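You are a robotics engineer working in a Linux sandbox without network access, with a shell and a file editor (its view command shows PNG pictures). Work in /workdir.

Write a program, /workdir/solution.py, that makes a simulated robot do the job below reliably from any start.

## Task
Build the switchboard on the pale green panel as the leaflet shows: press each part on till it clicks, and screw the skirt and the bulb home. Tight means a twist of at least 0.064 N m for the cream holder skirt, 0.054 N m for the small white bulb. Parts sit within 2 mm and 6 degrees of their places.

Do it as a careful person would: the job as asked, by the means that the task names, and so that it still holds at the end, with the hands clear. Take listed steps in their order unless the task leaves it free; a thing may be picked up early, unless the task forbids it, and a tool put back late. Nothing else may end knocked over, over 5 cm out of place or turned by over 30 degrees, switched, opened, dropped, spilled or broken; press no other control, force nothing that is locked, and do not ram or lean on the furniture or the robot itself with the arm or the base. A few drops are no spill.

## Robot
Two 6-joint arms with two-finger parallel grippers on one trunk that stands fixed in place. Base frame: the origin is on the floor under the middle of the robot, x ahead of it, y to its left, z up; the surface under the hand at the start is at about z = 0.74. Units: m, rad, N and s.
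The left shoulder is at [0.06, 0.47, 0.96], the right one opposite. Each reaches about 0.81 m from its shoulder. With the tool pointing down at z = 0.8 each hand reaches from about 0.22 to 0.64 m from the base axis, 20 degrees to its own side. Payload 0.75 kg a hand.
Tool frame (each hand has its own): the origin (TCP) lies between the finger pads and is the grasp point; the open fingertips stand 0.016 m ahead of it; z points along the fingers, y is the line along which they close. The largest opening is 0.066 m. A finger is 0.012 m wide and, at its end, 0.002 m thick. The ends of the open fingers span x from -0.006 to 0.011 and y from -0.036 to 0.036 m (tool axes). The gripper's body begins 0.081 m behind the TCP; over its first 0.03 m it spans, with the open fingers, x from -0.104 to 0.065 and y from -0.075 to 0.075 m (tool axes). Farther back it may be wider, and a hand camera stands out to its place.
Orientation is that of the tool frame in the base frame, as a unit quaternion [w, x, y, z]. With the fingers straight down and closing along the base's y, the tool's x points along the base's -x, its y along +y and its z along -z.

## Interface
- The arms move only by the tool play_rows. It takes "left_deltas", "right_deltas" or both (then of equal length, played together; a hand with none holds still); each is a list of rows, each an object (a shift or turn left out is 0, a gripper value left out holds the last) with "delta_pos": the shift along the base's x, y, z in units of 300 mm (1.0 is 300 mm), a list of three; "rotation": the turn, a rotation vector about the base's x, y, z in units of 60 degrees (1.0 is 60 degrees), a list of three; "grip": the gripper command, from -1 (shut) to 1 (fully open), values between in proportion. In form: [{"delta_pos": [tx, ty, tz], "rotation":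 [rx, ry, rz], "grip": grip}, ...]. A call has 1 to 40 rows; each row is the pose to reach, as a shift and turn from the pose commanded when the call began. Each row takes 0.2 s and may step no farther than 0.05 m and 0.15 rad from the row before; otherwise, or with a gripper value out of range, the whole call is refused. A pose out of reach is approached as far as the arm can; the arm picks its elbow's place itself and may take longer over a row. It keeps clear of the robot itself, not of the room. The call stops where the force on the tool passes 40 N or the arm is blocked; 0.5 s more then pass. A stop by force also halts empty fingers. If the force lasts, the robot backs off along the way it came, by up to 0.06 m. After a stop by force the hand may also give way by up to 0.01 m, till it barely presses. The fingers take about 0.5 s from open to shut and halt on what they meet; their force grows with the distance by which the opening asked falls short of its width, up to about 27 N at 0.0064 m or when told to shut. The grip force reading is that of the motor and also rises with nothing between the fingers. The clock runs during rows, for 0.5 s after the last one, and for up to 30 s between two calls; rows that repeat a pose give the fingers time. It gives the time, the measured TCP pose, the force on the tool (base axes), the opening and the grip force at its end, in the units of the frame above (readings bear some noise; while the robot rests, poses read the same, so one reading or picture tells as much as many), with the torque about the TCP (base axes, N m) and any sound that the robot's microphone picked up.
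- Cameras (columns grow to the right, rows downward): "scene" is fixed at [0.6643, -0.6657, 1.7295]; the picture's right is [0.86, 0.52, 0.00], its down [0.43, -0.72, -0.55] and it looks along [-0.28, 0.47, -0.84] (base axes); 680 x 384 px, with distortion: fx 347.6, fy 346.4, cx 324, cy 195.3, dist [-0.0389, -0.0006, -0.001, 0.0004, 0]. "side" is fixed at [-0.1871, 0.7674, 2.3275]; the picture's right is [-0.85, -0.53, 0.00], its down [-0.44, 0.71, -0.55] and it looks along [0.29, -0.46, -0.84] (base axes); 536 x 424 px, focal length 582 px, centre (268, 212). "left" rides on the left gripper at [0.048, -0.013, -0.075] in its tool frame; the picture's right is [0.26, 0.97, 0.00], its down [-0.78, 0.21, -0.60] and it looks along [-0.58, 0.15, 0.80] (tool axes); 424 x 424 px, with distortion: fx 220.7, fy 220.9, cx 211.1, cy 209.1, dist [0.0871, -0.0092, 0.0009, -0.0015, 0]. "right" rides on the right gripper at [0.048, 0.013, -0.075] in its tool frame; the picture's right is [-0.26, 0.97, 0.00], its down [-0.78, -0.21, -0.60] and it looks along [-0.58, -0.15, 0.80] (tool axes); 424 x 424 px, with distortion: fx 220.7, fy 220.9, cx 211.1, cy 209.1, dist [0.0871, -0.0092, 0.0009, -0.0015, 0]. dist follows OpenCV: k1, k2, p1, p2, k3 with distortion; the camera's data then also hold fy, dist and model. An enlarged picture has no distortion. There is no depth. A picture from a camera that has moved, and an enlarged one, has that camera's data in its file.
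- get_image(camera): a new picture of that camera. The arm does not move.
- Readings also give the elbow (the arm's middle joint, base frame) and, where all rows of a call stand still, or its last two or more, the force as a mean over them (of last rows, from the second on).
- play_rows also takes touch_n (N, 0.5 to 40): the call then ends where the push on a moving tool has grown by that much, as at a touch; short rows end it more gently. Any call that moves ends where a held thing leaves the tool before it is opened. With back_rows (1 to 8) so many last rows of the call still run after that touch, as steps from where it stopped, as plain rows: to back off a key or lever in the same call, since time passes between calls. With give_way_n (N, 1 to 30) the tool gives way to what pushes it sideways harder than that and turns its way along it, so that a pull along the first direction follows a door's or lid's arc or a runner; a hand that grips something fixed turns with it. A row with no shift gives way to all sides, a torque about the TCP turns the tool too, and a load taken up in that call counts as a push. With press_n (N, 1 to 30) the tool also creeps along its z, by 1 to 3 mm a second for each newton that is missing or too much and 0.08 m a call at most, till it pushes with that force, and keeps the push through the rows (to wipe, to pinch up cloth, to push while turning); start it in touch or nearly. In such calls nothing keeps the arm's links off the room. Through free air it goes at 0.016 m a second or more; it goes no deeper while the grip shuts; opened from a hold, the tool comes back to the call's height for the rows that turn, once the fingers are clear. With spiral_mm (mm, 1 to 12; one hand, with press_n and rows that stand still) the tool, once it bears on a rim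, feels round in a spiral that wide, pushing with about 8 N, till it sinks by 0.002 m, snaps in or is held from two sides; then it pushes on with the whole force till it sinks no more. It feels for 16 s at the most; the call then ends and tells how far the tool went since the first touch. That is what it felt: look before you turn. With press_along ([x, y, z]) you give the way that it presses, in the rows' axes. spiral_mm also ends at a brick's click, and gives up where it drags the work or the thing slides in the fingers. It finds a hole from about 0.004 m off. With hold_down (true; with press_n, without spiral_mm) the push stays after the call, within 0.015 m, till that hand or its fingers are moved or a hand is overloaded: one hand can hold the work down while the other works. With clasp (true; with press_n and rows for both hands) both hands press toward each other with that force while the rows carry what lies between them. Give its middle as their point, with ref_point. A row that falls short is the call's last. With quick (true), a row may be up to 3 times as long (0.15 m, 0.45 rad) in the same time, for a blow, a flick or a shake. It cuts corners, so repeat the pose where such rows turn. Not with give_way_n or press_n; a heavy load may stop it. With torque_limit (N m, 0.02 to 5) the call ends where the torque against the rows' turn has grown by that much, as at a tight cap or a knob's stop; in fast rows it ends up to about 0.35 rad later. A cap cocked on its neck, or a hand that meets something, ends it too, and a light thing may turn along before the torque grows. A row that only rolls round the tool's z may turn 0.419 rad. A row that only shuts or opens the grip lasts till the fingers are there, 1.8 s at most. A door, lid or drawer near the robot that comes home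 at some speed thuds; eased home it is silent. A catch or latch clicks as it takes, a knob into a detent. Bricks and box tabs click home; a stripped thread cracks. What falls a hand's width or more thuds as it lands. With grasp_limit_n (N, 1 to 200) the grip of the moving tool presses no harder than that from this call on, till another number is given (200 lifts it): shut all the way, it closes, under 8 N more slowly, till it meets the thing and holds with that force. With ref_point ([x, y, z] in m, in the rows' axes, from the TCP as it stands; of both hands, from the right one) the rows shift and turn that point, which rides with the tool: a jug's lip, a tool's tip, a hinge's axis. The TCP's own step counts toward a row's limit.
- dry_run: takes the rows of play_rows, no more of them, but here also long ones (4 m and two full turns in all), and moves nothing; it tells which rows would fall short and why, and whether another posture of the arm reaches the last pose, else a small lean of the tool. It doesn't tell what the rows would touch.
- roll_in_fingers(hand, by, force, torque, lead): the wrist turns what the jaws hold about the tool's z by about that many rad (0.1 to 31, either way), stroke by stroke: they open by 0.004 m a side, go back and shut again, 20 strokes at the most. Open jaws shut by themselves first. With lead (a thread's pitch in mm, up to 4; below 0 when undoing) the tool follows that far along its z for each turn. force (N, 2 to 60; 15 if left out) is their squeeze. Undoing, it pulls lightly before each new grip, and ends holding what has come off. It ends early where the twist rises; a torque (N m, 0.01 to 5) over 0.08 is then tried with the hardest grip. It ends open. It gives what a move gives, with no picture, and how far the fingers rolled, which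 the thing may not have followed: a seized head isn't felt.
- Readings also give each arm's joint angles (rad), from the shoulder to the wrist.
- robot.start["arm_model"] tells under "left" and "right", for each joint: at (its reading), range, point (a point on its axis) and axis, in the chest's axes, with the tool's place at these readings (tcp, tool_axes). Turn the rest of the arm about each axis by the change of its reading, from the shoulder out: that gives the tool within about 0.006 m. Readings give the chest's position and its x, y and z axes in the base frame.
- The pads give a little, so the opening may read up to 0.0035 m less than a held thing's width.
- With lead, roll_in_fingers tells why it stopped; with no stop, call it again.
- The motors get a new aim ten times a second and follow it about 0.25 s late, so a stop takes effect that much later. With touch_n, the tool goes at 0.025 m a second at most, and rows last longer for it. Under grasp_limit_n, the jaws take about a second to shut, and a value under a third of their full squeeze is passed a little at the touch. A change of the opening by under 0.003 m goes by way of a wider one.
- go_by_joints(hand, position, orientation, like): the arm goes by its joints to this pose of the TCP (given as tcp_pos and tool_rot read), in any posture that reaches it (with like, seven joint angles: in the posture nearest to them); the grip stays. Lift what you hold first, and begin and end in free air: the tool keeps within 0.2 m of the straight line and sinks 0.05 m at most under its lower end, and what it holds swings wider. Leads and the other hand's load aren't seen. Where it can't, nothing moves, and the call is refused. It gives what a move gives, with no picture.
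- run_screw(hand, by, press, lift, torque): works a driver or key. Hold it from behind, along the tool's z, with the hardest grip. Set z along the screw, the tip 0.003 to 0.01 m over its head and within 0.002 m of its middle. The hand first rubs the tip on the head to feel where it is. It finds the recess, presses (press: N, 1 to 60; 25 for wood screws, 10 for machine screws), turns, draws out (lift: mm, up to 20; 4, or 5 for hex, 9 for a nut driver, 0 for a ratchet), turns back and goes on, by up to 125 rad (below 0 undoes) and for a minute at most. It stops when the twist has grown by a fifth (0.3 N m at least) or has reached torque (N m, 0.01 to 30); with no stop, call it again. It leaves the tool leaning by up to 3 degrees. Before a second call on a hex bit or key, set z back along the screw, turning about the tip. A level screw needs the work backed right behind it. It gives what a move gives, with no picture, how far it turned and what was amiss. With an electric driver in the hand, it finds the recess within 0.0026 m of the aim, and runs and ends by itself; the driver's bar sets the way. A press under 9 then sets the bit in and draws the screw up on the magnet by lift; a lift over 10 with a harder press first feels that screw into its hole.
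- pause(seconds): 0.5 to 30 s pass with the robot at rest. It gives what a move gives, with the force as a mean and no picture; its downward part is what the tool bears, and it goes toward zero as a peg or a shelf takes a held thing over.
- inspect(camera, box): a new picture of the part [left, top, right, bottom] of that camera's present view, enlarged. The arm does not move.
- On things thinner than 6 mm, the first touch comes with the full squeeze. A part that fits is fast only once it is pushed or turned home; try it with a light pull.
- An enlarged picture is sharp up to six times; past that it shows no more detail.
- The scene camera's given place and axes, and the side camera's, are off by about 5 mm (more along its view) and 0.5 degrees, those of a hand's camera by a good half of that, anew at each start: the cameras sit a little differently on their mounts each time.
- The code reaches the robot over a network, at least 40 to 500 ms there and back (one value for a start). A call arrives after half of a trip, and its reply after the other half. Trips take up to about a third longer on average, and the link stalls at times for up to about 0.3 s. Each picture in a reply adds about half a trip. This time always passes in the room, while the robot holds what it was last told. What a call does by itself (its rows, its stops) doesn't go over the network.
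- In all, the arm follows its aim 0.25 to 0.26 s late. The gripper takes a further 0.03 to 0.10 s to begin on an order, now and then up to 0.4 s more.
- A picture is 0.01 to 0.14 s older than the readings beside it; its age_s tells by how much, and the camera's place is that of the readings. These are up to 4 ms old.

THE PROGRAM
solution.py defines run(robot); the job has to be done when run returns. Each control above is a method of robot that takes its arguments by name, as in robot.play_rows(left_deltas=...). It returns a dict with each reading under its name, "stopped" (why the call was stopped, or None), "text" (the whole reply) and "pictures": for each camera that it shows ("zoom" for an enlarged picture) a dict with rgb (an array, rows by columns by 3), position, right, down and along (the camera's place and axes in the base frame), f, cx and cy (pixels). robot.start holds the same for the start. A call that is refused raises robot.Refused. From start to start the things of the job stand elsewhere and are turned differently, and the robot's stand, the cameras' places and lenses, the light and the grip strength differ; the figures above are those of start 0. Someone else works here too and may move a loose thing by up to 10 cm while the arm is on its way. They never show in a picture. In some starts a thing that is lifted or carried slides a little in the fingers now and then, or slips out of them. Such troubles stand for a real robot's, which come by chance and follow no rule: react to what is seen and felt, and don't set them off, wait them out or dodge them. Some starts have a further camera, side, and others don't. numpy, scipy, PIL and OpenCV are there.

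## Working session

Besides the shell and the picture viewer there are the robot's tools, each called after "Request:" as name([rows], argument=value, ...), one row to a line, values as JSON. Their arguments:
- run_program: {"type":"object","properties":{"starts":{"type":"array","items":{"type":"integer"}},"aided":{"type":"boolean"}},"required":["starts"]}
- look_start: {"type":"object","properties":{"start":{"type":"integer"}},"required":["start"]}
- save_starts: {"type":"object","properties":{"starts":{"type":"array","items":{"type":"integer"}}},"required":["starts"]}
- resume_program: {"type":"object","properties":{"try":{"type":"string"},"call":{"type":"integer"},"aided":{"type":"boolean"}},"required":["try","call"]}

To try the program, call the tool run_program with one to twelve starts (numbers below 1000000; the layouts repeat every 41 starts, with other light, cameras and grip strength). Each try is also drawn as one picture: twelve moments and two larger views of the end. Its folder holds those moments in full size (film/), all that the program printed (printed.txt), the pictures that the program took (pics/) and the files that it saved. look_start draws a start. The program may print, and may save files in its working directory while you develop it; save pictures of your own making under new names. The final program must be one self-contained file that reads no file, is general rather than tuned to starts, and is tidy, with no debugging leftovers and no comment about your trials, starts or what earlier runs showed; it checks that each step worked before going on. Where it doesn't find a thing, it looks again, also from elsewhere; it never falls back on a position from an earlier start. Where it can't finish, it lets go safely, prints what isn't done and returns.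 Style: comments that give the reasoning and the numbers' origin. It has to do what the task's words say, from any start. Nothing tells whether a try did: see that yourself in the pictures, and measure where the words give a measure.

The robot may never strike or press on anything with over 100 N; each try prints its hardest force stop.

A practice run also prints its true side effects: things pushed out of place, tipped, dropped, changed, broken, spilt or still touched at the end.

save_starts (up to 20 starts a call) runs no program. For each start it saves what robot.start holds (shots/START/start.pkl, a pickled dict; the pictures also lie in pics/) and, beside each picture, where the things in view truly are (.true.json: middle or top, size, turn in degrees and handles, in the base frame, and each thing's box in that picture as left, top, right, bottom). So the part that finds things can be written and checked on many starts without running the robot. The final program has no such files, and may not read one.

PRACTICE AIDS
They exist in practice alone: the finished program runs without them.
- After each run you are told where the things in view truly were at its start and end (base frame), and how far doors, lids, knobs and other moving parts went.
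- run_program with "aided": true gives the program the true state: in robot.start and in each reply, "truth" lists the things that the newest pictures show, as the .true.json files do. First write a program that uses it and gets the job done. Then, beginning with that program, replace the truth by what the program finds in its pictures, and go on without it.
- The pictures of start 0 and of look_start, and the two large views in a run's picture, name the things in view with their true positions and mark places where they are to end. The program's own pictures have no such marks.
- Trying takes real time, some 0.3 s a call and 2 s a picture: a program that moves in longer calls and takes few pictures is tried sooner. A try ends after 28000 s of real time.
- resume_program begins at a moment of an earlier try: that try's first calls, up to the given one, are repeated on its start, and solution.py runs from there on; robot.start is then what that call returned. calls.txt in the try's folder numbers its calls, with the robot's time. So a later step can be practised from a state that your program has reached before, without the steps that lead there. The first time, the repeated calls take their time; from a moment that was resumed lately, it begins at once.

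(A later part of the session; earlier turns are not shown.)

```bash
cd /workdir && cat src/j_hands.py src/k_screw.py src/l_job.py
```

```text
# ---------------------------------------------------------------------------------------------
# Handling the parts
# ---------------------------------------------------------------------------------------------

# Grip forces in N: one that closes slowly on a seated part, and the value that lifts the limit.
GENTLE, HARDEST = 7, 200
# A close-fitting cap that clicks while it is gripped is jerked into line, and that levers the
# part beneath it out of its catch. So these are let go once they are on, and then pressed.
CAPS = ("knob", "lens", "cover")


class Hands(Sight):
    """Takes parts, sets them down and presses them on."""

    hold = None
    # How many catches should be holding by now.
    due = 0

    @property
    def loose_catches(self):
        return self.due - sum(arm.snaps - arm.pops for arm in self.arms)

    def hover_over(self, arm, tool, way, least, points, solids):
        """The lowest pose along a way from the tool's that leaves room to arrive from aside."""
        poses = shifted(tool, (least + np.array([0, 0.012, 0.025, 0.04]))[:, None] * way)
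        room = clearance(poses, points, solids, 12 * MM) - (arm.room(arm.joints_for(poses)) < 0)
        return poses[room.argmax()]

    def come_over(self, arm, tool, opening):
        hover = self.hover_over(arm, tool, way_out(tool), 30 * MM, hand_at(opening), self.room.solids(arm))
        self.travel(arm, arm.joints_for(hover), opening)

    def come_down(self, arm, tool):
        arm.move(shifted(tool, 18 * MM * way_out(tool)), 0.008)
        arm.move(shifted(tool, 3 * MM * way_out(tool)), 0.006)
        left = arm.settle(tool, PINCH, 1 * MM)
        log('  at', (arm.pose - tool)[:3, 3] * 1e3, arm.force)  #DEV
        if left > 4 * MM:
            raise Trouble("the fingers have met something")

    def let_go(self, arm):
        """Open the fingers as wide as the neighbours allow, and rise clear."""
        if arm.grip == -1:
            solids = self.room.solids(arm, self.hold and self.hold.thing)
            openings = np.minimum(arm.width + np.array([13, 11, 9, 7]) * MM, FULL_OPENING)
            room = [clearance(arm.pose, fingers_at(opening), solids, 2 * MM)[0] for opening in openings]
            arm.open_to(openings[np.argmax(np.round(room, 4))], grasp_limit_n=HARDEST)
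        self.hold = None
        arm.move(shifted(arm.pose, 30 * MM * way_out(arm.pose)), 0.008)

    def take(self, arm, thing, pose, grasp, width):
        self.come_over(arm, pose @ grasp, width + TAKING_GAP)
        thing.pose = self.see_lying(arm, thing, pose)
        self.come_down(arm, thing.pose @ grasp)
        arm.open_to(0)
        self.hold = hold = Hold(arm, thing, inverse(thing.pose) @ arm.pose, width)
        if hold.firm:
            arm.move(shifted(arm.pose, 25 * MM * UP), 0.01)
        if not hold.firm:
            raise Trouble(f"the {thing.name} is not in the fingers")
        self.see_held(hold)

    def bring(self, hold, goal, height):
        """Carry the thing to at least this height over its goal."""
        arm = hold.arm
        hover = self.hover_over(arm, goal @ hold.grasp, UP, height, np.vstack([hand_at(arm.width), hold.spots]),
                                self.room.solids(arm, hold.thing))
        self.travel(arm, arm.joints_for(hover), hold=hold)
        if not hold.firm:
            raise Trouble(f"the {hold.thing.name} has left the fingers")

    def check_grasp(self, hold, goal, planned):
        """A part that has slid on the way may need the hand where it can't be."""
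        distance, angle = gap(hold.grasp, planned)
        if distance > 2.5 * MM or angle > 4 * DEG:
            cost = rate_poses(hold.arm, (goal @ hold.grasp)[None], np.array([hold.width + LEAVING_GAP]),
                              self.room.solids(hold.arm, hold.thing))
            if not np.isfinite(cost[0]):
                raise Trouble(f"the {hold.thing.name} has slid in the fingers")

    def set_down(self, hold, place):
        arm, planned = hold.arm, hold.grasp
        self.bring(hold, place, 20 * MM)
        # A part that can't be made out in the fingers is put down as it was last seen.
        if hold.failures < 4:
            self.see_held(hold)
            self.check_grasp(hold, place, planned)
        tool = place @ hold.grasp
        arm.move(shifted(tool, 6 * MM * UP), 0.008)
        # Aiming 1.5 mm too low makes sure of the touch, at a force of 2 to 3 N.
        arm.move(shifted(tool, -1.5 * MM * UP), 0.003, free=False)
        log('  down', (arm.pose - tool)[:3, 3] * 1e3, arm.force)  #DEV
        hold.thing.pose = place
        self.let_go(arm)

    def line_up(self, hold, seat, depth):
        """Bring the thing to 3 mm above the seat's mouth; gives the seat as it is seen there."""
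        arm, planned = hold.arm, hold.grasp
        self.bring(hold, seat, depth + 18 * MM)
        seen = self.see_both(hold, seat)
        for height in (9 * MM, 6 * MM, 6 * MM):
            self.check_grasp(hold, seat, planned)
            before = seen @ hold.grasp
            arm.move(shifted(before, (depth + height) * UP), 0.006)
            state(arm, hold.grasp, seen, 'near')  #DEV
            seen = self.see_both(hold, seat)
            if gap(before, seen @ hold.grasp)[0] < 1.5 * MM:
                break
        # Half of what was seen is put down to the arm's errors, half to the board having slid.
        self.room.move_panel(seen @ inverse(seat), seat[:3, 3], 0.5)
        if hold.failures:
            # The same pictures would lead to the same miss, so a further try goes a little aside.
            seen = shifted(seen, spin(2, self.rng.uniform(0, 2 * np.pi)) @ [0.8 * MM, 0, 0])
        for height in (5.5 * MM, 3 * MM):
            if hold.height(seen) > depth + height + 1 * MM:
                arm.steer(shifted(seen @ hold.grasp, (depth + height) * UP), hold.foot)
                state(arm, hold.grasp, seen, 'step')  #DEV
        arm.settle(shifted(seen @ hold.grasp, (depth + 3 * MM) * UP), hold.foot)
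        state(arm, hold.grasp, seen, 'mouth')  #DEV
        return seen

    def slide_in(self, hold, seat, height):
        """Lower the thing to a height over its seat; tells whether it got there."""
        arm, snaps, misses = hold.arm, hold.arm.snaps, 0
        while hold.height(seat) > height and arm.snaps == snaps:
            if misses > 2:
                return hold.height(seat) < height + 1 * MM
            # Each millimetre that the aim lies below a thing that hangs presses with 1.5 N.
            before = hold.height(seat)
            down = max(before - 3 * MM, height - 1.2 * MM) - misses * 2 * MM
            arm.steer(shifted(seat @ hold.grasp, down * UP), hold.foot, free=False)
            state(arm, hold.grasp, seat, 'in%d' % misses)  #DEV
            misses += hold.height(seat) > before - 0.7 * MM
        return True

    def press(self, arm, most=24):
        """Push straight down, harder and harder up to `most` newtons, till something clicks."""
        # The servos are springs, so an aim beyond the present readings presses with a known force.
        give = arm.jacobian(arm.q)[:3].T @ -UP / STIFFNESS
        lag, start, snaps = arm.lag_after(np.array([0, 1, 0, 0, 0, 0])), arm.pose, arm.snaps
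        for force in range(4, most + 1, 4):
            # No catch, with the play of the joints, takes more than 16 mm.
            if self.loose_catches <= 0 or arm.snaps > snaps or gap(start, arm.pose)[0] > 16 * MM:
                break
            if arm.play([arm.read - lag + force * give]):
                break
            log('     F%d' % force, arm.astray(start) * 1e3, arm.force)  #DEV
        arm.relax()

    def press_on(self, hold, seat, step):
        """Slide the part into its seat and, unless it is a cap, press till it clicks."""
        arm, thing, seat = hold.arm, hold.thing, self.line_up(hold, seat, step.depth)
        snaps = arm.snaps
        try:
            is_in = self.slide_in(hold, seat, step.bearing)
            if thing.name in CAPS or arm.snaps > snaps:
                thing.seated = is_in
                arm.relax()
            else:
                self.press(arm)
            state(arm, hold.grasp, seat, 'relaxed')  #DEV
        finally:
            # Once it has clicked it must not be lifted again: the panel would come with it.
            thing.clicked = arm.snaps > snaps
            thing.seated |= thing.clicked
        if not thing.seated:
            raise Trouble(f"the {thing.name} does not go into its seat")

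    def push_home(self, thing, most):
        """Press on the top of a part in its seat with the fingertips, all but shut."""
        leans, azimuths = np.mgrid[-52.5:53:7.5, 0:360:15].reshape(2, -1) * DEG
        rotations = spin(2, azimuths) @ spin(1, leans) @ DOWNWARD
        # The tips' end runs from x = -2 to 7 mm; under a leaning hand its lower corner bears.
        tips = ([2.5, 0, 16] - np.sign(leans)[:, None] * [4.5, 0, 0]) * MM
        touches = frame(rotations, thing.kind.blocks[:, 3].max() * UP - (rotations @ tips[..., None])[..., 0])
        choices = []
        for arm in self.arms:
            tools = thing.pose @ touches
            costs = rate_poses(arm, tools, np.full(len(tools), 1 * MM), self.room.solids(arm, thing))
            costs += 0.7 * np.abs(arm.joints_for(tools) - arm.q).sum(1) + 3 * (arm is not self.active)
            choices.append((costs.min(), arm, costs.argmin()))
        cost, arm, k = min(choices, key=lambda choice: choice[0])
        if not np.isfinite(cost):
            return self.press_again(thing, most)
        # Shut fingers would hide a small part from the camera.
        self.come_over(arm, thing.pose @ touches[k], 35 * MM)
        seat, astray = self.see_seated(arm, thing, thing.pose)
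        tool, snaps = shifted(seat @ touches[k], max(astray[2, 3], 0) * UP), arm.snaps
        arm.open_to(1 * MM)
        arm.move(shifted(tool, 9 * MM * UP), 0.008)
        arm.settle(shifted(tool, 4 * MM * UP), tips[k])
        arm.steer(shifted(tool, -0.5 * MM * UP), tips[k], free=False)
        log('    tips', arm.astray(tool, tips[k]) * 1e3, arm.force)  #DEV
        if arm.snaps == snaps:
            self.press(arm, most)
        thing.clicked |= arm.snaps > snaps
        self.let_go(arm)

    def press_again(self, thing, most):
        """Take hold of a part in its seat, gently so as not to jolt it, and press it home.

        A part that has never clicked and won't now stays in the fingers, to be lifted out.
        """
        grasps, choices = Grasps(thing.kind), []
        openings = grasps.widths + LEAVING_GAP + 2 * MM
        for arm in self.arms:
            costs, turns = rate_places(arm, thing.kind, thing.pose[None], grasps.poses, openings,
                                       self.room.solids(arm, thing))
            k = (costs[0] + grasps.costs).argmin()
            choices.append((costs[0, k] + grasps.costs[k] + (arm is not self.active), arm, k,
                            thing.kind.turns[turns[0, k]] @ grasps.poses[k]))
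        cost, arm, k, grasp = min(choices, key=lambda choice: choice[0])
        if not np.isfinite(cost):
            log('  no grasp on', thing.name)  #DEV
            return
        self.come_over(arm, thing.pose @ grasp, openings[k])
        seat, astray = self.see_seated(arm, thing, thing.pose)
        self.come_down(arm, shifted(seat @ grasp, max(astray[2, 3], 0) * UP))
        snaps = arm.snaps
        arm.open_to(0, grasp_limit_n=GENTLE)
        arm.open_to(0, grasp_limit_n=HARDEST)
        self.hold = Hold(arm, thing, grasp, grasps.widths[k])
        if not self.hold.firm:
            raise Missing(f"the fingers miss the {thing.name} in its seat")
        self.press(arm, most)
        thing.clicked |= arm.snaps > snaps
        if not thing.clicked:
            thing.seated = False
            raise Trouble(f"the {thing.name} does not click")
        self.let_go(arm)
# ---------------------------------------------------------------------------------------------
# Screwing
# ---------------------------------------------------------------------------------------------

PITCHES = {"skirt": 2.5 * MM, "bulb": 3.6 * MM}
# A stroke ends once the twist has grown by this much (N m), well over the 0.064 that is asked.
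TIGHT = 0.1
# At this grip (N) the fingers slip at about twice that twist, long before a thread strips.
TWISTING_GRIP = 16
# Strokes are planned in notches. A stop takes 0.25 s to act, so a row turns a mere 3 degrees,
# and a call's 40 rows make a stroke of 8 notches.
NOTCH, ROW_TURN = 15 * DEG, 3 * DEG


class Screwing(Hands):
    """Turns a part about its own axis, so the hand may lean as far as its reach needs."""

    def set_on(self, hold, seat, step):
        """Lower the part onto the start of its thread."""
        seat = self.line_up(hold, seat, step.depth)
        if not self.slide_in(hold, seat, step.bearing + 2 * MM):
            raise Trouble(f"the {hold.thing.name} does not go down onto its thread")
        # Aiming 3 mm too low presses with about 4 N.
        hold.arm.steer(shifted(seat @ hold.grasp, (step.bearing - 3 * MM) * UP), hold.foot, free=False)
        state(hold.arm, hold.grasp, seat, 'on')  #DEV
        hold.thing.seated = True
        hold.arm.relax()

    def plan_strokes(self, thing, seat):
        """The arm, the grasp at which a stroke begins, its width, and the stroke's angle."""
        grasps, best = Grasps(thing.kind), (np.inf,)
        held = thing.kind.turns[::-1, None] @ grasps.poses
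        openings = np.tile(grasps.widths + TAKING_GAP, len(held))
        for arm in self.arms:
            costs = rate_poses(arm, (seat @ held).reshape(-1, 4, 4), openings, self.room.solids(arm, thing))
            costs = worst = costs.reshape(held.shape[:2]) + grasps.costs
            q = arm.joints_for(seat @ held)
            # From one notch to the next no joint may have to swing round.
            costs = np.where(np.abs(q - np.roll(q, 1, 0)).max(-1) < 3 * NOTCH, costs, np.inf)
            for notches in range(1, 9):
                worst = np.maximum(worst, np.roll(costs, -notches, 0))
                first, k = np.unravel_index(worst.argmin(), worst.shape)
                best = min(best, (worst[first, k] + 30 / notches, arm, held[first, k], grasps.widths[k],
                                  notches * NOTCH), key=lambda choice: choice[0])
        if not np.isfinite(best[0]):
            raise Trouble(f"no hand can turn the {thing.name}")
        log('  strokes', best[1].name, 'cost %.1f lean %.0f angle %.0f' % (best[0], angle_between(best[2][:3, 2], -UP) / DEG, best[4] / DEG))  #DEV
        return best[1:]

    def stroke(self, hold, seat, height, angle):
        """Grip the part and turn it clockwise.

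        Gives the angle by which the hand turned, and whether the twist stopped it.
        """
        arm, angles = hold.arm, np.linspace(0, angle, int(round(angle / ROW_TURN)) + 1)
        poses = seat @ frame(spin(2, -angles)) @ hold.grasp
        arm.settle(shifted(poses[0], height * UP), PINCH, 1 * MM)
        arm.open_to(0, grasp_limit_n=TWISTING_GRIP)
        start = arm.pose  #DEV
        if not hold.firm:
            raise Missing(f"the fingers miss the {hold.thing.name}")
        # The hand follows the thread, 2 mm ahead of it so that it presses with about 3 N.
        heights = np.maximum(height - PITCHES[hold.thing.name] * angles / (2 * np.pi), 0) - 2 * MM
        aims, _ = arm.aims_for(arm.joints_for(shifted(poses, heights[:, None] * UP))[1:])
        t0 = arm.torque  #DEV
        stopped = arm.play(aims, torque_limit=TIGHT)
        turned = angles[np.argmin([gap(arm.pose, pose)[1] for pose in poses])]
        log('   stroke h %.1f turned %.0f dz %.1f tw %.2f>%.2f w %.1f' % (height * 1e3, turned / DEG, (arm.pose - start)[2, 3] * 1e3, t0[2], arm.torque[2], arm.width * 1e3), arm.force, stopped and stopped[:60])  #DEV
        if stopped and "torque" not in stopped:
            raise Trouble(stopped)
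        arm.open_to(hold.width + TAKING_GAP, grasp_limit_n=HARDEST)
        return turned, bool(stopped)

    def screw_home(self, thing, home):
        """Turn till the part is down and tight; breaks off, telling so, if a catch lets go."""
        arm, grasp, width, angle = self.plan_strokes(thing, home)
        hold, stops = Hold(arm, thing, grasp, width), 0
        self.come_over(arm, thing.pose @ grasp, width + TAKING_GAP)
        seat, astray = self.see_seated(arm, thing, home)
        self.come_down(arm, shifted(seat @ grasp, astray[2, 3] * UP))
        # Four turns are half as many again as the longer thread has.
        for _ in range(int(8 * np.pi / angle) + 4):
            turned, stopped = self.stroke(hold, seat, astray[2, 3], angle)
            height = max(astray[2, 3] - PITCHES[thing.name] * turned / (2 * np.pi), 0)
            back = np.linspace(turned, 0, int(2 * turned / NOTCH) + 2)
            arm.follow(arm.joints_for(shifted(seat @ frame(spin(2, -back)) @ grasp, height * UP)))
            log('    lag', (arm.read - arm.aim) / DEG)  #DEV
            thing.pose = shifted(home, height * UP)
            seat, astray = self.see_seated(arm, thing, home)
            # A hitch in the thread may stop one stroke. The part is tight when the next two
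            # reach the twist as well, before the hand has turned by much more than the pads give.
            stops = stops + 1 if stopped and (turned < 15 * DEG or not stops) else int(stopped)
            if self.loose_catches > 0 or stops >= 3 and astray[2, 3] < 2.5 * MM:
                self.let_go(arm)
                return self.loose_catches <= 0
        raise Trouble(f"the {thing.name} does not come home")
# ---------------------------------------------------------------------------------------------
# The job
# ---------------------------------------------------------------------------------------------

class Job(Screwing):
    """Works through the leaflet's steps, and picks itself up after trouble."""

    # The part of the present step, once it is in its seat.
    part = None

    def seat_pose(self, step):
        return self.room.panel @ frame(position=np.r_[np.array(SEATS[step.seat]) * MM, step.height])

    def persist(self, action):
        """Repeat an action till it tells that it is done, recovering from what goes wrong.

        It gives up after 24 goes, or when the same thing has gone wrong six times.
        """
        trouble, troubles = None, collections.Counter()
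        for _ in range(24):
            try:
                if trouble:
                    self.recover(isinstance(trouble, Missing) and troubles[str(trouble)] > 1)
                trouble = None
                if action():
                    return
            except (Trouble, self.robot.Refused) as error:
                log('  TROUBLE', error, where())  #DEV
                trouble = error
                troubles[str(error)] += 1
                if troubles[str(error)] >= 6:
                    break
        raise Trouble(trouble or "it does not come to an end")

    def recover(self, part_lost=False):
        """Get clear, and find out how things stand: in the hand, or else under it."""
        arm, hold = self.active, self.hold
        if hold and hold.firm and not hold.thing.seated:
            self.part = None
            hold.failures += 1
            arm.follow([arm.raised(arm.q, 15 * MM)] if arm.pose[2, 3] < PANEL_Z + 0.12 else [arm.q])
            if hold.failures < 4:
                self.see_held(hold)
            return
        point = carry(arm.pose, PINCH[None])[0]
        if point[2] < PANEL_Z + 0.09:
            arm.relax()
            self.let_go(arm)
        self.hold = None
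        if part_lost and self.part and not self.part.clicked:
            self.part.seated = False
        gone = [thing for thing in (hold and hold.thing, self.part) if thing and not thing.seated]
        self.room.things = [thing for thing in self.room.things if thing not in gone]
        if self.part in gone:
            self.part = None
        self.find_panel_again()
        self.search_near(point)

    def fetch(self, step):
        """One grasp's worth of the part's way; tells whether it is now in its seat."""
        if not self.hold:
            thing = self.locate(step.part, self.seat_pose(step))
            self.planner = Planner(self.arms, self.room, thing, self.seat_pose(step), self.rng)
            arm, pose, grasp, width = self.planner.taking()
            self.take(arm, thing, pose, grasp, width)
        hold = self.hold
        # After three failures with one grasp, the part is put down and taken afresh.
        goal, is_seat = self.planner.placing(hold, self.seat_pose(step), hold.failures < 3)
        if not is_seat:
            self.set_down(hold, goal)
            return False
        try:
            (self.set_on if step.part in PITCHES else self.press_on)(hold, goal, step)
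        finally:
            if hold.thing.seated:
                self.part = hold.thing
                self.part.pose = shifted(self.seat_pose(step), step.bearing * (step.part in PITCHES) * UP)
        self.let_go(hold.arm)
        return True

    def mend(self):
        """Press on parts, the likeliest first, till every catch holds again.

        A catch takes only when its own part is pushed, not by way of what sits on that part. Of
        a stack, the lower part has the longer lever against it and is the likelier to be loose.
        """
        suspects = sorted((thing for thing in self.room.things if thing.clicked), key=lambda thing: (
            np.round(np.linalg.norm((thing.pose - self.part.pose)[:2, 3]), 2), thing.pose[2, 3]))
        stack = sum(np.linalg.norm((thing.pose - self.part.pose)[:2, 3]) < 5 * MM for thing in suspects)
        # Catches take at 10 N or less; more force is only tried once that has failed.
        for thing, most in [(t, 16) for t in suspects[:stack]] + [(t, 24) for t in suspects[:stack + 4]]:
            if self.loose_catches > 0:
                log('  MEND', self.loose_catches, thing.name)  #DEV
                (self.push_home if thing.name in CAPS else self.press_again)(thing, most)
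        if self.loose_catches:
            log('  UNBALANCED', self.loose_catches)  #DEV
            self.doubts.append(self.part.name)
            self.due -= self.loose_catches

    def secure(self, step):
        """Make the part in its seat fast; tells whether it is, with all the others."""
        part = self.part
        if step.part in PITCHES:
            self.mend()
            return self.screw_home(part, self.seat_pose(step))
        for press in (self.push_home, self.press_again):
            if not part.clicked:
                press(part, 24)
        self.mend()
        self.see_seated(self.active, part, part.pose)  #DEV
        return part.clicked

    def do_step(self, step):
        self.part = None
        self.due += step.part not in PITCHES
        self.persist(lambda: (self.part or self.fetch(step)) and self.secure(step))
        self.part.pose = self.seat_pose(step)
        self.wanted.remove(step.part)
```

```bash
cd /workdir && cat src/f_fit.py src/f_find.py dev/harness.py dev/m_job.py dev/cfg.py dev/why.py
```

```text
# ---------------------------------------------------------------------------------------------
# Fitting a shape to the edges in pictures
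# ---------------------------------------------------------------------------------------------

def slopes(view):
    """The picture's structure tensor, on a scale that gives dark things their contrast too."""
    if not hasattr(view, "tensor"):
        light = cv2.GaussianBlur(np.log(view.rgb.astype(np.float32) + 14), (0, 0), 1.1)
        gx, gy = (cv2.Sobel(light, -1, k, 1 - k) / 8 for k in (1, 0))
        view.tensor = np.dstack([(gx * gx).mean(2), (gx * gy).mean(2), (gy * gy).mean(2)])
    return view.tensor


def match_edges(shape, pose, view, blur, screens):
    """Compare the shape's outline with the picture, looking some `blur` metres to each side.

    Gives for each sample that should show: its point, the direction in which it can be told
    to move, how far the picture's edge lies that way, its weight, and how well it is found.
    """
    ids, marks = shape.outline(carry(inverse(pose), view.eye[None])[0])
    points, ways = carry(pose, shape.edge_points[ids]), shape.edge_ways[ids] @ pose[:3, :3].T
    pixels, depth = view.project(points)
    keep = view.contains(pixels, 4) & ~hidden(points, view.eye, screens)
    if keep.sum() < 6:
        return None
    points, ways, pixels, depth = points[keep], ways[keep], pixels[keep], depth[keep]
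    across = np.cross(unit(points - view.eye), ways)
    weights = marks[keep] * shape.edge_lengths[ids[keep]] * np.linalg.norm(across, axis=1)
    across = unit(across)
    run = unit(view.project(points + 1e-4 * ways)[0] - pixels)
    normal = np.c_[-run[:, 1], run[:, 0]]
    scale = ((view.project(points + 1e-4 * across)[0] - pixels) * normal).sum(1) / 1e-4
    normal, scale = normal * np.sign(scale)[:, None], np.maximum(np.abs(scale), 1)
    width = np.maximum(blur * scale, 0.8)[:, None]
    reach = int(min(2.6 * np.median(width), 60)) + 2
    steps = np.arange(-reach, reach + 1)
    line = (pixels[:, None] + steps[:, None] * normal[:, None]).astype(np.float32)
    xx, xy, yy = np.moveaxis(cv2.remap(slopes(view), line, None, cv2.INTER_LINEAR), -1, 0)
    nx, ny = normal[:, :1], normal[:, 1:]
    power = np.maximum(xx * nx * nx + 2 * xy * nx * ny + yy * ny * ny, 1e-10)
    slope = np.sqrt(power)
    before, here, after = slope[:, :-2], slope[:, 1:-1], slope[:, 2:]
    offsets = steps[1:-1] + 0.5 * (before - after) / np.minimum(before - 2 * here + after, -1e-6)
    # An edge counts by its slope (0.015 a pixel is thrice the grain) and if it runs the right way.
    strength = ((here >= before) & (here > after)) * here ** 2 / (here ** 2 + 0.015 ** 2)
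    strength *= np.minimum(power / (xx + yy + 1e-10), 1)[:, 1:-1] ** 5
    belief = strength * np.exp(-0.5 * (offsets / width) ** 2)
    found = belief.max(1)
    belief *= strength * np.sqrt(here)
    shifts = (belief * offsets).sum(1) / (belief.sum(1) + 1e-9) / scale
    return points, across, shifts, weights, found


def fit(shape, pose, views, doubt, screens=None, blurs=(2.0, 1.5, 1.0, 0.7, 0.5, 0.35, 0.3), prior=None):
    """Move a shape onto the edges in the views; gives its pose and the share of edges found.

    `doubt` is the 6 x 6 covariance (shift of the middle, turn) of the prior pose, which is the
    starting pose unless given. `screens` holds, for each view, the faces that hide things.
    """
    prior = pose if prior is None else prior
    screens = screens or [view.screens for view in views]
    stiffness, share = np.linalg.inv(doubt), 0.0
    # Each camera's own place is uncertain too, so each view may see the shape a little shifted.
    for view in views:
        view.shift = np.zeros(3)
    for blur in np.array(blurs) * MM:
        middle = carry(pose, shape.middle[None])[0]
        astray = np.r_[middle - carry(prior, shape.middle[None])[0],
                       turn_vector(pose[:3, :3] @ prior[:3, :3].T)]
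        matrix, pull, seen, due, terms = stiffness.copy(), -stiffness @ astray, 0.0, 1e-9, []
        for view, screen in zip(views, screens):
            matched = match_edges(shape, shifted(pose, view.shift), view, blur, screen)
            if matched is None:
                continue
            points, across, shifts, weights, found = matched
            seen, due = seen + weights @ found, due + weights.sum()
            rows = np.c_[across, np.cross(points - view.shift - middle, across)]
            # Each 8 mm of edge counts as one measurement, good to about the blur.
            weighted = rows.T * weights * found / (8 * MM) / (0.2 * MM + 0.6 * blur) ** 2
            own, own_pull = weighted @ rows, weighted @ (shifts + across @ view.shift)
            give = np.linalg.inv(own[:3, :3] + np.eye(3) / view.doubt ** 2)
            matrix += own - own[:, :3] @ give @ own[:3]
            pull += own_pull - own[:, :3] @ give @ own_pull[:3]
            terms.append((view, give @ own_pull[:3], give @ own[:3]))
        step = np.linalg.solve(matrix, pull)
        for view, shift, slope in terms:
            view.shift = shift - slope @ step
        rotation = turn(step[3:])
        pose, share = frame(rotation, middle + step[:3] - rotation @ middle) @ pose, seen / due
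    return pose, share
# ---------------------------------------------------------------------------------------------
# Finding parts by their colours
# ---------------------------------------------------------------------------------------------

# Colours as (log green, log red/green, log blue/green), counted from those of the board's wood,
# which takes out exposure and colour cast. Each has its middle on faces that look up, and its
# spread: to the dark side (shade), to the bright side, and in hue.
GROUNDS = {"board": ((0, 0, 0), (0.55, 0.2, 0.05)), "table": ((-0.21, -0.4, 0.15), (0.55, 0.25, 0.06)),
           "panel": ((0.39, -0.24, 0.2), (0.5, 0.12, 0.04)), "cup": ((-0.25, 0.1, -0.05), (0.6, 0.15, 0.05))}
PAINTS = {"black": ((-0.9, -0.14, 0.25), (1.2, 0.3, 0.1)), "white": ((0.45, -0.13, 0.22), (0.5, 0.3, 0.06)),
          "grey": ((0.25, -0.16, 0.26), (0.5, 0.25, 0.06)), "cream": ((0.44, -0.1, 0.14), (0.45, 0.3, 0.05)),
          "brown": ((-0.6, 0.27, -0.05), (0.7, 0.3, 0.08)), "red": ((-0.9, 1.05, 0.12), (0.9, 0.5, 0.3)),
          "blue": ((-0.05, -0.58, 0.65), (0.6, 0.3, 0.15)), "steel": ((-0.05, -0.12, 0.22), (0.5, 0.5, 0.08)),
          "brass": ((0.2, 0.12, -0.45), (0.7, 0.4, 0.2))}
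# Paints that make up one blob, and the main colours of the parts that such a blob may be.
FAMILIES = ((("black", "steel"), ("black",)), (("brown",), ("brown",)), (("red",), ("red",)),
            (("white", "grey", "cream", "blue", "brass"), ("white", "grey", "cream", "steel")))


def likeness(colours, middle, spread):
    off = colours - np.array(middle, np.float32)
    light = off[..., 0] / np.where(off[..., 0] < 0, spread[0], spread[1])
    return np.exp(-0.5 * (light ** 2 + (off[..., 1] ** 2 + off[..., 2] ** 2) / spread[2] ** 2))


def paint_odds(view, room):
    """For each paint a half-size map: 1 where a pixel has it, -1 where not, 0 where unknown."""
    logs = np.log(cv2.resize(view.rgb.astype(np.float32), None, fx=0.5, fy=0.5,
                             interpolation=cv2.INTER_AREA) + 4)
    colours = np.dstack([logs[..., 1], logs[..., 0] - logs[..., 1], logs[..., 2] - logs[..., 1]])
    pixels = np.moveaxis(np.indices(logs.shape[:2])[::-1], 0, -1).reshape(-1, 2) * 2 + 0.5
    ground = view.on_level(pixels, BOARD_Z)
    local = carry(inverse(room.panel), ground)[:, :2]
    known = ((local > TABLE_CORNERS[0]) & (local < TABLE_CORNERS[1])).all(1)
    known &= ~hidden(ground, view.eye, np.vstack([view.screens, room.screens()]))
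    known, near, expected = known.reshape(logs.shape[:2]), {}, np.zeros_like(colours)
    fixtures = room.fixtures()
    for name in ("table", "board", "panel"):
        flat = np.c_[ground[:, :2], np.full(len(ground), fixtures[name].pose[2, 3])]
        beyond = fixtures[name].distance(flat).reshape(known.shape)
        expected[beyond < 0], near[name] = GROUNDS[name][0], beyond < 25 * MM
    near["cup"] = near["board"]
    # The light's own colour is what most of the ground agrees on; it may drift over the picture.
    surplus = colours - expected
    cast = np.median(surplus[known], 0) if known.any() else np.zeros(3, np.float32)
    for reach in (80, 80, 30):
        weight = (likeness(surplus - cast, (0, 0, 0), (0.25, 0.25, 0.06)) * known).astype(np.float32)
        total = cv2.blur(np.dstack([surplus * weight[..., None], weight]), (2 * reach + 1,) * 2)
        cast = (total[..., :3] + 0.02 * cast) / (total[..., 3:] + 0.02)
    colours -= cast
    bare = np.max([likeness(colours, *GROUNDS[name]) * near[name] for name in GROUNDS], 0) + 0.04
    odds = [0.6 * likeness(colours, *PAINTS[name]) for name in PAINTS]
    return np.array([(paint - bare) / (paint + bare) * known for paint in odds], np.float32)


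def paint_gain(shape, poses, views):
    """For each pose, the area (a view) in which the pictures have the shape's paints, less the rest."""
    paints = np.array([list(PAINTS).index(colour) for colour in shape.spot_colours])
    # Sides take on the colour of the ground, so they count half.
    trust = 0.75 + 0.25 * np.clip(2 * poses[:, 2, :3] @ shape.spot_normals.T - 1, -1, 1)
    points, gain = carry(poses, shape.spots), 0.0
    for view in views:
        toward = ((view.eye - poses[:, :3, 3])[:, None] @ poses[:, :3, :3])[:, 0]
        sizes = shape.spot_sizes[(toward @ DIRECTIONS.T).argmax(1)]
        pixels = view.project(points)[0]
        column, row = np.moveaxis((np.clip(pixels, 0, view.size - 1) / 2).astype(int), -1, 0)
        gain = gain + (sizes * trust * view.odds[paints, row, column] * view.contains(pixels)).sum(1)
    return gain / len(views)


def resting(shape, rotations, places, room):
    """Poses with the shape's middle over the places (x, y) and its lowest point on the floor."""
    heights = (shape.corners - shape.middle) @ rotations[:, 2].T
    middles = np.c_[places, np.zeros(len(places))]
    middles[:, 2] = room.floor(middles) - heights.min(0)
    return frame(rotations, middles - rotations @ shape.middle)


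def paint_search(kind, rest, spots, views, room, rng):
    """The best pose by paint for one way of lying, with the middle near one of the spots (x, y)."""
    count = 80 if kind.shape.rounded and rest[2, 2] ** 2 > 0.9 else 260
    # A guess is x, y, yaw, and two small tilts.
    guesses = np.c_[spots[rng.integers(len(spots), size=count)], rng.uniform(-np.pi, np.pi, count),
                    np.zeros((count, 2))]
    for spread in (1, 0.6, 0.35, 0):
        rotations = spin(2, guesses[:, 2]) @ spin(0, guesses[:, 3]) @ spin(1, guesses[:, 4]) @ rest
        poses = resting(kind.shape, rotations, guesses[:, :2], room)
        gains = paint_gain(kind.shape, poses, views) * (1 - 0.3 * (guesses[:, 3:] ** 2).sum(1))
        best = np.argsort(-gains)[:5]
        jitter = rng.normal(size=(60, 5)) * [3 * MM, 3 * MM, 0.2, 0.15, 0.15] * spread
        guesses = np.vstack([guesses[best], np.repeat(guesses[best], 12, 0) + jitter])
    return gains[best[0]], poses[best[0]]


def lying_doubt(shift, rise, tilt, yaw):
    return np.diag([shift * MM, shift * MM, rise * MM, tilt * DEG, tilt * DEG, yaw * DEG]) ** 2


def refine(kind, pose, views, room, blurs=(2.5, 2, 1.5, 1.2, 1, 0.7, 0.5, 0.4)):
    """Fit a loose part to the edges: flat on its floor, unless a tilted pose fits plainly better."""
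    shape, screens = kind.shape, [np.vstack([v.screens, room.screens()]) for v in views]
    free, free_share = fit(shape, pose, views, lying_doubt(5, 4, 14, 15), screens, blurs)
    up = free[2, :3]
    turned = (np.array(kind.rests)[:, None] @ kind.turns[:, :3, :3])[:, :, 2].reshape(-1, 3)
    level = turned[(turned @ up).argmax()]
    if shape.rounded:
        level = np.r_[unit(up[:2]) * np.linalg.norm(level[:2]), level[2]]
    righting = unit(np.cross(level, up)) * angle_between(level, up)
    middle = carry(free, shape.middle[None])[:, :2]
    flat = resting(shape, (free[:3, :3] @ turn(righting))[None], middle, room)[0]
    flat, flat_share = fit(shape, flat, views, lying_doubt(5, 1.2, 0.5, 15), screens, blurs[2:])
    return (free, free_share) if free_share > flat_share + 0.04 else (flat, flat_share)


def views_on(point, views, most=3):
    """Those of the views that show the point, the most central first."""
    showing = [(np.abs(v.project(point)[0] - v.size / 2).max(), k) for k, v in enumerate(views)
               if v.contains(v.project(point)[0], 4) and not hidden(point[None], v.eye, v.screens)[0]]
    return [views[k] for _, k in sorted(showing)[:most]]


def identify(spots, area, names, views, room, kinds, rng):
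    """The thing that best explains a blob whose pixels lie over the spots, or None."""
    tries = []
    for name in names:
        kind = kinds[name]
        if 0.25 * area < kind.shape.spot_sizes.sum(1).max() < 9 * area:
            tries += [(*paint_search(kind, rest, spots, views, room, rng), name) for rest in kind.rests]
    tries.sort(key=lambda entry: -entry[0])
    best, best_score = None, 0
    for gain, pose, name in tries[:7]:
        if gain <= max(0.6 * tries[0][0], 0):
            break
        shape = kinds[name].shape
        pose, share = refine(kinds[name], pose, views, room)
        gain = paint_gain(shape, pose[None], views)[0]
        # Most parts stand upright, which decides between poses that look alike.
        score = gain * share ** 1.5 * (1 + 0.06 * pose[2, 2])
        if score > best_score:
            purity = gain / shape.spot_sizes.sum(1).mean()
            best, best_score = Thing(name, kinds[name], pose, share * min(purity / 0.4, 1)), score
    return best


def blobs(view, paints):
    """Pixels (of the full picture) of each patch that has one of the paints."""
    odds = view.odds[[list(PAINTS).index(paint) for paint in paints]].max(0)
    mask = (cv2.GaussianBlur(odds, (0, 0), 1.2) > 0.25).astype(np.uint8)
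    for contour in cv2.findContours(mask, cv2.RETR_EXTERNAL, cv2.CHAIN_APPROX_SIMPLE)[0]:
        filled = cv2.drawContours(np.zeros_like(mask), [contour], 0, 1, -1)
        yield np.argwhere(filled)[:, ::-1] * 2 + 0.5


def find_things(views, room, kinds, rng, near=None, within=np.inf):
    """The parts in the views that the room doesn't hold yet, optionally only those near a point."""
    patches, found = [], room.loose()
    known = len(found)
    for view in views:
        view.odds = paint_odds(view, room)
        for paints, colours in FAMILIES:
            names = [name for name, kind in kinds.items() if kind.colour in colours]
            patches += [(view, pixels, names) for pixels in blobs(view, paints)]
    # A second round takes up what is left of blobs in which two parts touch.
    for view, pixels, names in sorted(patches, key=lambda patch: -len(patch[1])) * 2:
        whole = len(pixels)
        for thing in found:
            hull = cv2.convexHull(view.project(thing.corners)[0].astype(np.float32))
            cover = cv2.fillConvexPoly(np.zeros(view.size[::-1], np.uint8), hull.astype(np.int32), 1)
            cover = cv2.dilate(cover, np.ones((7, 7), np.uint8))
            pixels = pixels[cover[pixels[:, 1].astype(int), pixels[:, 0].astype(int)] == 0]
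        points = view.on_level(pixels, BOARD_Z + 12 * MM)
        if near is not None:
            points = points[np.linalg.norm((points - near)[:, :2], axis=1) < within]
        if len(points) < max(8, 0.15 * whole):
            continue
        middle = points.mean(0)
        area = len(points) * (2 * np.linalg.norm(middle - view.eye) / view.f) ** 2
        # The smallest part, a bush, shows 150 square mm.
        if area < 60 * MM ** 2:
            continue
        chosen = [view] + [v for v in views_on(middle, views) if v is not view][:2]
        spots = middle + (points - middle) * rng.uniform(0, 1, (len(points), 1))
        spots = spots[:, :2] + rng.normal(size=(len(spots), 2)) * 3 * MM
        thing = identify(spots, area, names, chosen, room, kinds, rng)
        if thing and thing.quality > 0.2 and not any(overlap(thing, other) for other in found):
            found.append(thing)
    return found[known:]


def overlap(a, b):
    """Whether two things claim the same room."""
    return any(solid.distance(carry(one.pose, one.kind.shape.spots)).min() < -3 * MM
               or solid.distance(one.middle) < 0
               for one, other in ((a, b), (b, a)) for solid in other.kind.solids(other.pose))


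def find_leaflet(views, panel):
    """The leaflet's pose from its edges, or None."""
    fits = [fit(LEAFLET, leaflet_pose(panel, yaw * DEG, aside * MM), views, lying_doubt(15, 2, 1.5, 5),
                blurs=(10, 8, 6, 6, 4, 3, 2, 1, 0.7))
            for yaw in (-4.5, 0, 4.5) for aside in (-45, -22, 0, 22, 45)]
    pose, share = max(fits, key=lambda entry: entry[1])
    log('leaflet %.2f' % share, (pose - panel)[:3, 3] * 1e3)  #DEV
    return pose if share > 0.7 else None
import pickle,time,os,sys,traceback,io
np.set_printoptions(precision=2,suppress=True,linewidth=200)
LOG=open('log.txt','w'); ST=dict(n=0,calls=0,t=0,t0=time.time())
def log(*a): print(*a,file=LOG,flush=True)
def draw(shape,pose,v,im,screens=None):
    ids,m=shape.outline(carry(inverse(pose),v.eye[None])[0]); p=carry(pose,shape.edge_points[ids]); k=~hidden(p,v.eye,v.screens if screens is None else screens)
    for a,w in zip(v.project(p[k])[0],m[k]): cv2.circle(im,tuple(np.round(a.clip(-999,999)*16).astype(int)),12,(255,0,255) if w>.5 else (0,255,255),-1,cv2.LINE_AA,4)
def show(tag,view,items,*words,screens=None):
    ST['n']+=1; im=view.rgb.copy(); name='%03d_%s'%(ST['n'],tag)
    for s,p in items: draw(s,p,view,im,screens)
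    cv2.imwrite('ov_'+name+'.jpg',im[...,::-1],[1,88]); log('   ',name,*words)
    pickle.dump(({k:x for k,x in view.__dict__.items() if k not in('tensor','odds')},[p for _,p in items]),open('v_'+name+'.pkl','wb'))
def show_found(job,views,found):
    words=['%s %.0f q%.2f (%.0f %.0f)'%(f.name,angle_between(f.pose[:3,2],UP)/DEG,f.quality,*f.middle[:2]*1e3) for f in found]
    for k,v in enumerate(views): show('see' if len(views)<3 else 'survey',v,[(f.kind.shape,f.pose) for f in found if v.contains(v.project(f.middle)[0],-30)],*(['; '.join(words)] if k==0 else [])) if k==0 or len(views)<3 else pickle.dump(({k:x for k,x in v.__dict__.items() if k not in('tensor','odds')},[]),open('v_%03d_survey%02d.pkl'%(ST['n'],k),'wb'))
def change(a,b,shape): return '%s %s'%((carry(b,shape.middle[None])-carry(a,shape.middle[None]))[0]*1e3,turn_vector(b[:3,:3]@a[:3,:3].T)/DEG)
def extra(reply):
    return [l[:150] for l in reply['text'].split('\n') if not l.startswith(('left_','right_','chest','time','stops so far')) and 'joints allow' not in l]
def state(arm,grasp,seat,tag):
    d=inverse(seat)@arm.pose@inverse(grasp); log('    ',tag,(seat[:3,:3]@d[:3,3])*1e3,turn_vector(d[:3,:3])/DEG,arm.force,'%.1f'%(arm.width*1e3),extra(arm.reply))
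def where():
    tb=sys.exc_info()[2]; fr=traceback.extract_tb(tb) if tb else traceback.extract_stack()
    return '>'.join(f.name for f in fr if f.filename.endswith('solution.py') and f.name not in('run','persist','<lambda>','do_step','f','where','play','follow','advance'))
class Counted:
    def __init__(s,r): s.r=r; s.start=r.start; s.Refused=r.Refused
    def __getattr__(s,n):
        def f(**k):
            if time.time()-ST['t0']>globals().get('CAP',3300): raise SystemError('dev time cap')
            out=getattr(s.r,n)(**k); ST['calls']+=1; ST['t']=out.get('time',ST['t'])
            if out.get('stopped') or 'heard' in out['text']: log('  !! call',ST['calls'],where(),extra(out))
            return out
        return f
def dump(job,tag):
    for a in job.arms: a.reply={k:x for k,x in a.reply.items() if k!='pictures'}
    b=io.BytesIO(); dd={k:x for k,x in job.__dict__.items() if k not in('kinds','planner','part','hold')}
    def pack(o):
        if isinstance(o,Counted): return ('robot',)
        if isinstance(o,Kind): return ('kind',next(n for n,k in job.kinds.items() if k is o))
        if isinstance(o,(Room,Thing,Solid)): return ('obj',type(o).__name__,{k:pack(x) for k,x in o.__dict__.items()})
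        if isinstance(o,Arm): return ('arm',o.name)
        if isinstance(o,list): return ('list',[pack(x) for x in o])
        return ('raw',o)
    pickle.dump((ST['calls'],{a.name:{k:pack(x) for k,x in a.__dict__.items()} for a in job.arms},{k:pack(x) for k,x in dd.items()}),open('state_%s.pkl'%tag,'wb'))
    log('== state',tag,'call',ST['calls'],'t %.0f real %.0f'%(ST['t'],time.time()-ST['t0']))
def restore(robot,path):
    ST['calls'],arms,dd=pickle.load(open(path,'rb')); job=Job.__new__(Job); job.kinds=part_kinds(); A={n:Arm.__new__(Arm) for n in arms}
    def un(p):
        if p[0]=='robot': return robot
        if p[0]=='kind': return job.kinds[p[1]]
        if p[0]=='arm': return A[p[1]]
        if p[0]=='list': return [un(x) for x in p[1]]
        if p[0]=='obj': c=globals()[p[1]]; o=c.__new__(c); o.__dict__.update({k:un(x) for k,x in p[2].items()}); return o
        return p[1]
    for n,d in arms.items(): A[n].__dict__.update({k:un(x) for k,x in d.items()})
    job.__dict__.update({k:un(x) for k,x in dd.items()}); return job
def run(robot):
    robot=Counted(robot)
    try:
        if RESUME: job=restore(robot,'/workdir/runs/'+RESUME)
        else:
            job=Job(robot); job.calibrate(); dump(job,'cal'); job.survey()
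        for k,step in list(enumerate(STEPS))[len(STEPS)-len(job.wanted):LAST]:
            dump(job,'%02d'%k); log('=====',tuple(step[:2])); job.do_step(step)
        dump(job,'end'); job.travel(job.active,job.parked(job.active)); print('DONE')
    except Exception as e:
        log(traceback.format_exc()); print('FAILED',repr(e)[:100])
    log('cpu %.0f real %.0f'%(time.process_time(),time.time()-ST['t0']))
RESUME=None; LAST=19
import sys,os; sys.path.insert(0,'/workdir/dev'); os.chdir('/tmp')
exec(open('/workdir/dev/lib.py').read()); exec(open('/workdir/dev/harness.py').read())
def log(*a): print(*a)
def load(p): return restore(None,'/workdir/runs/'+p)
```

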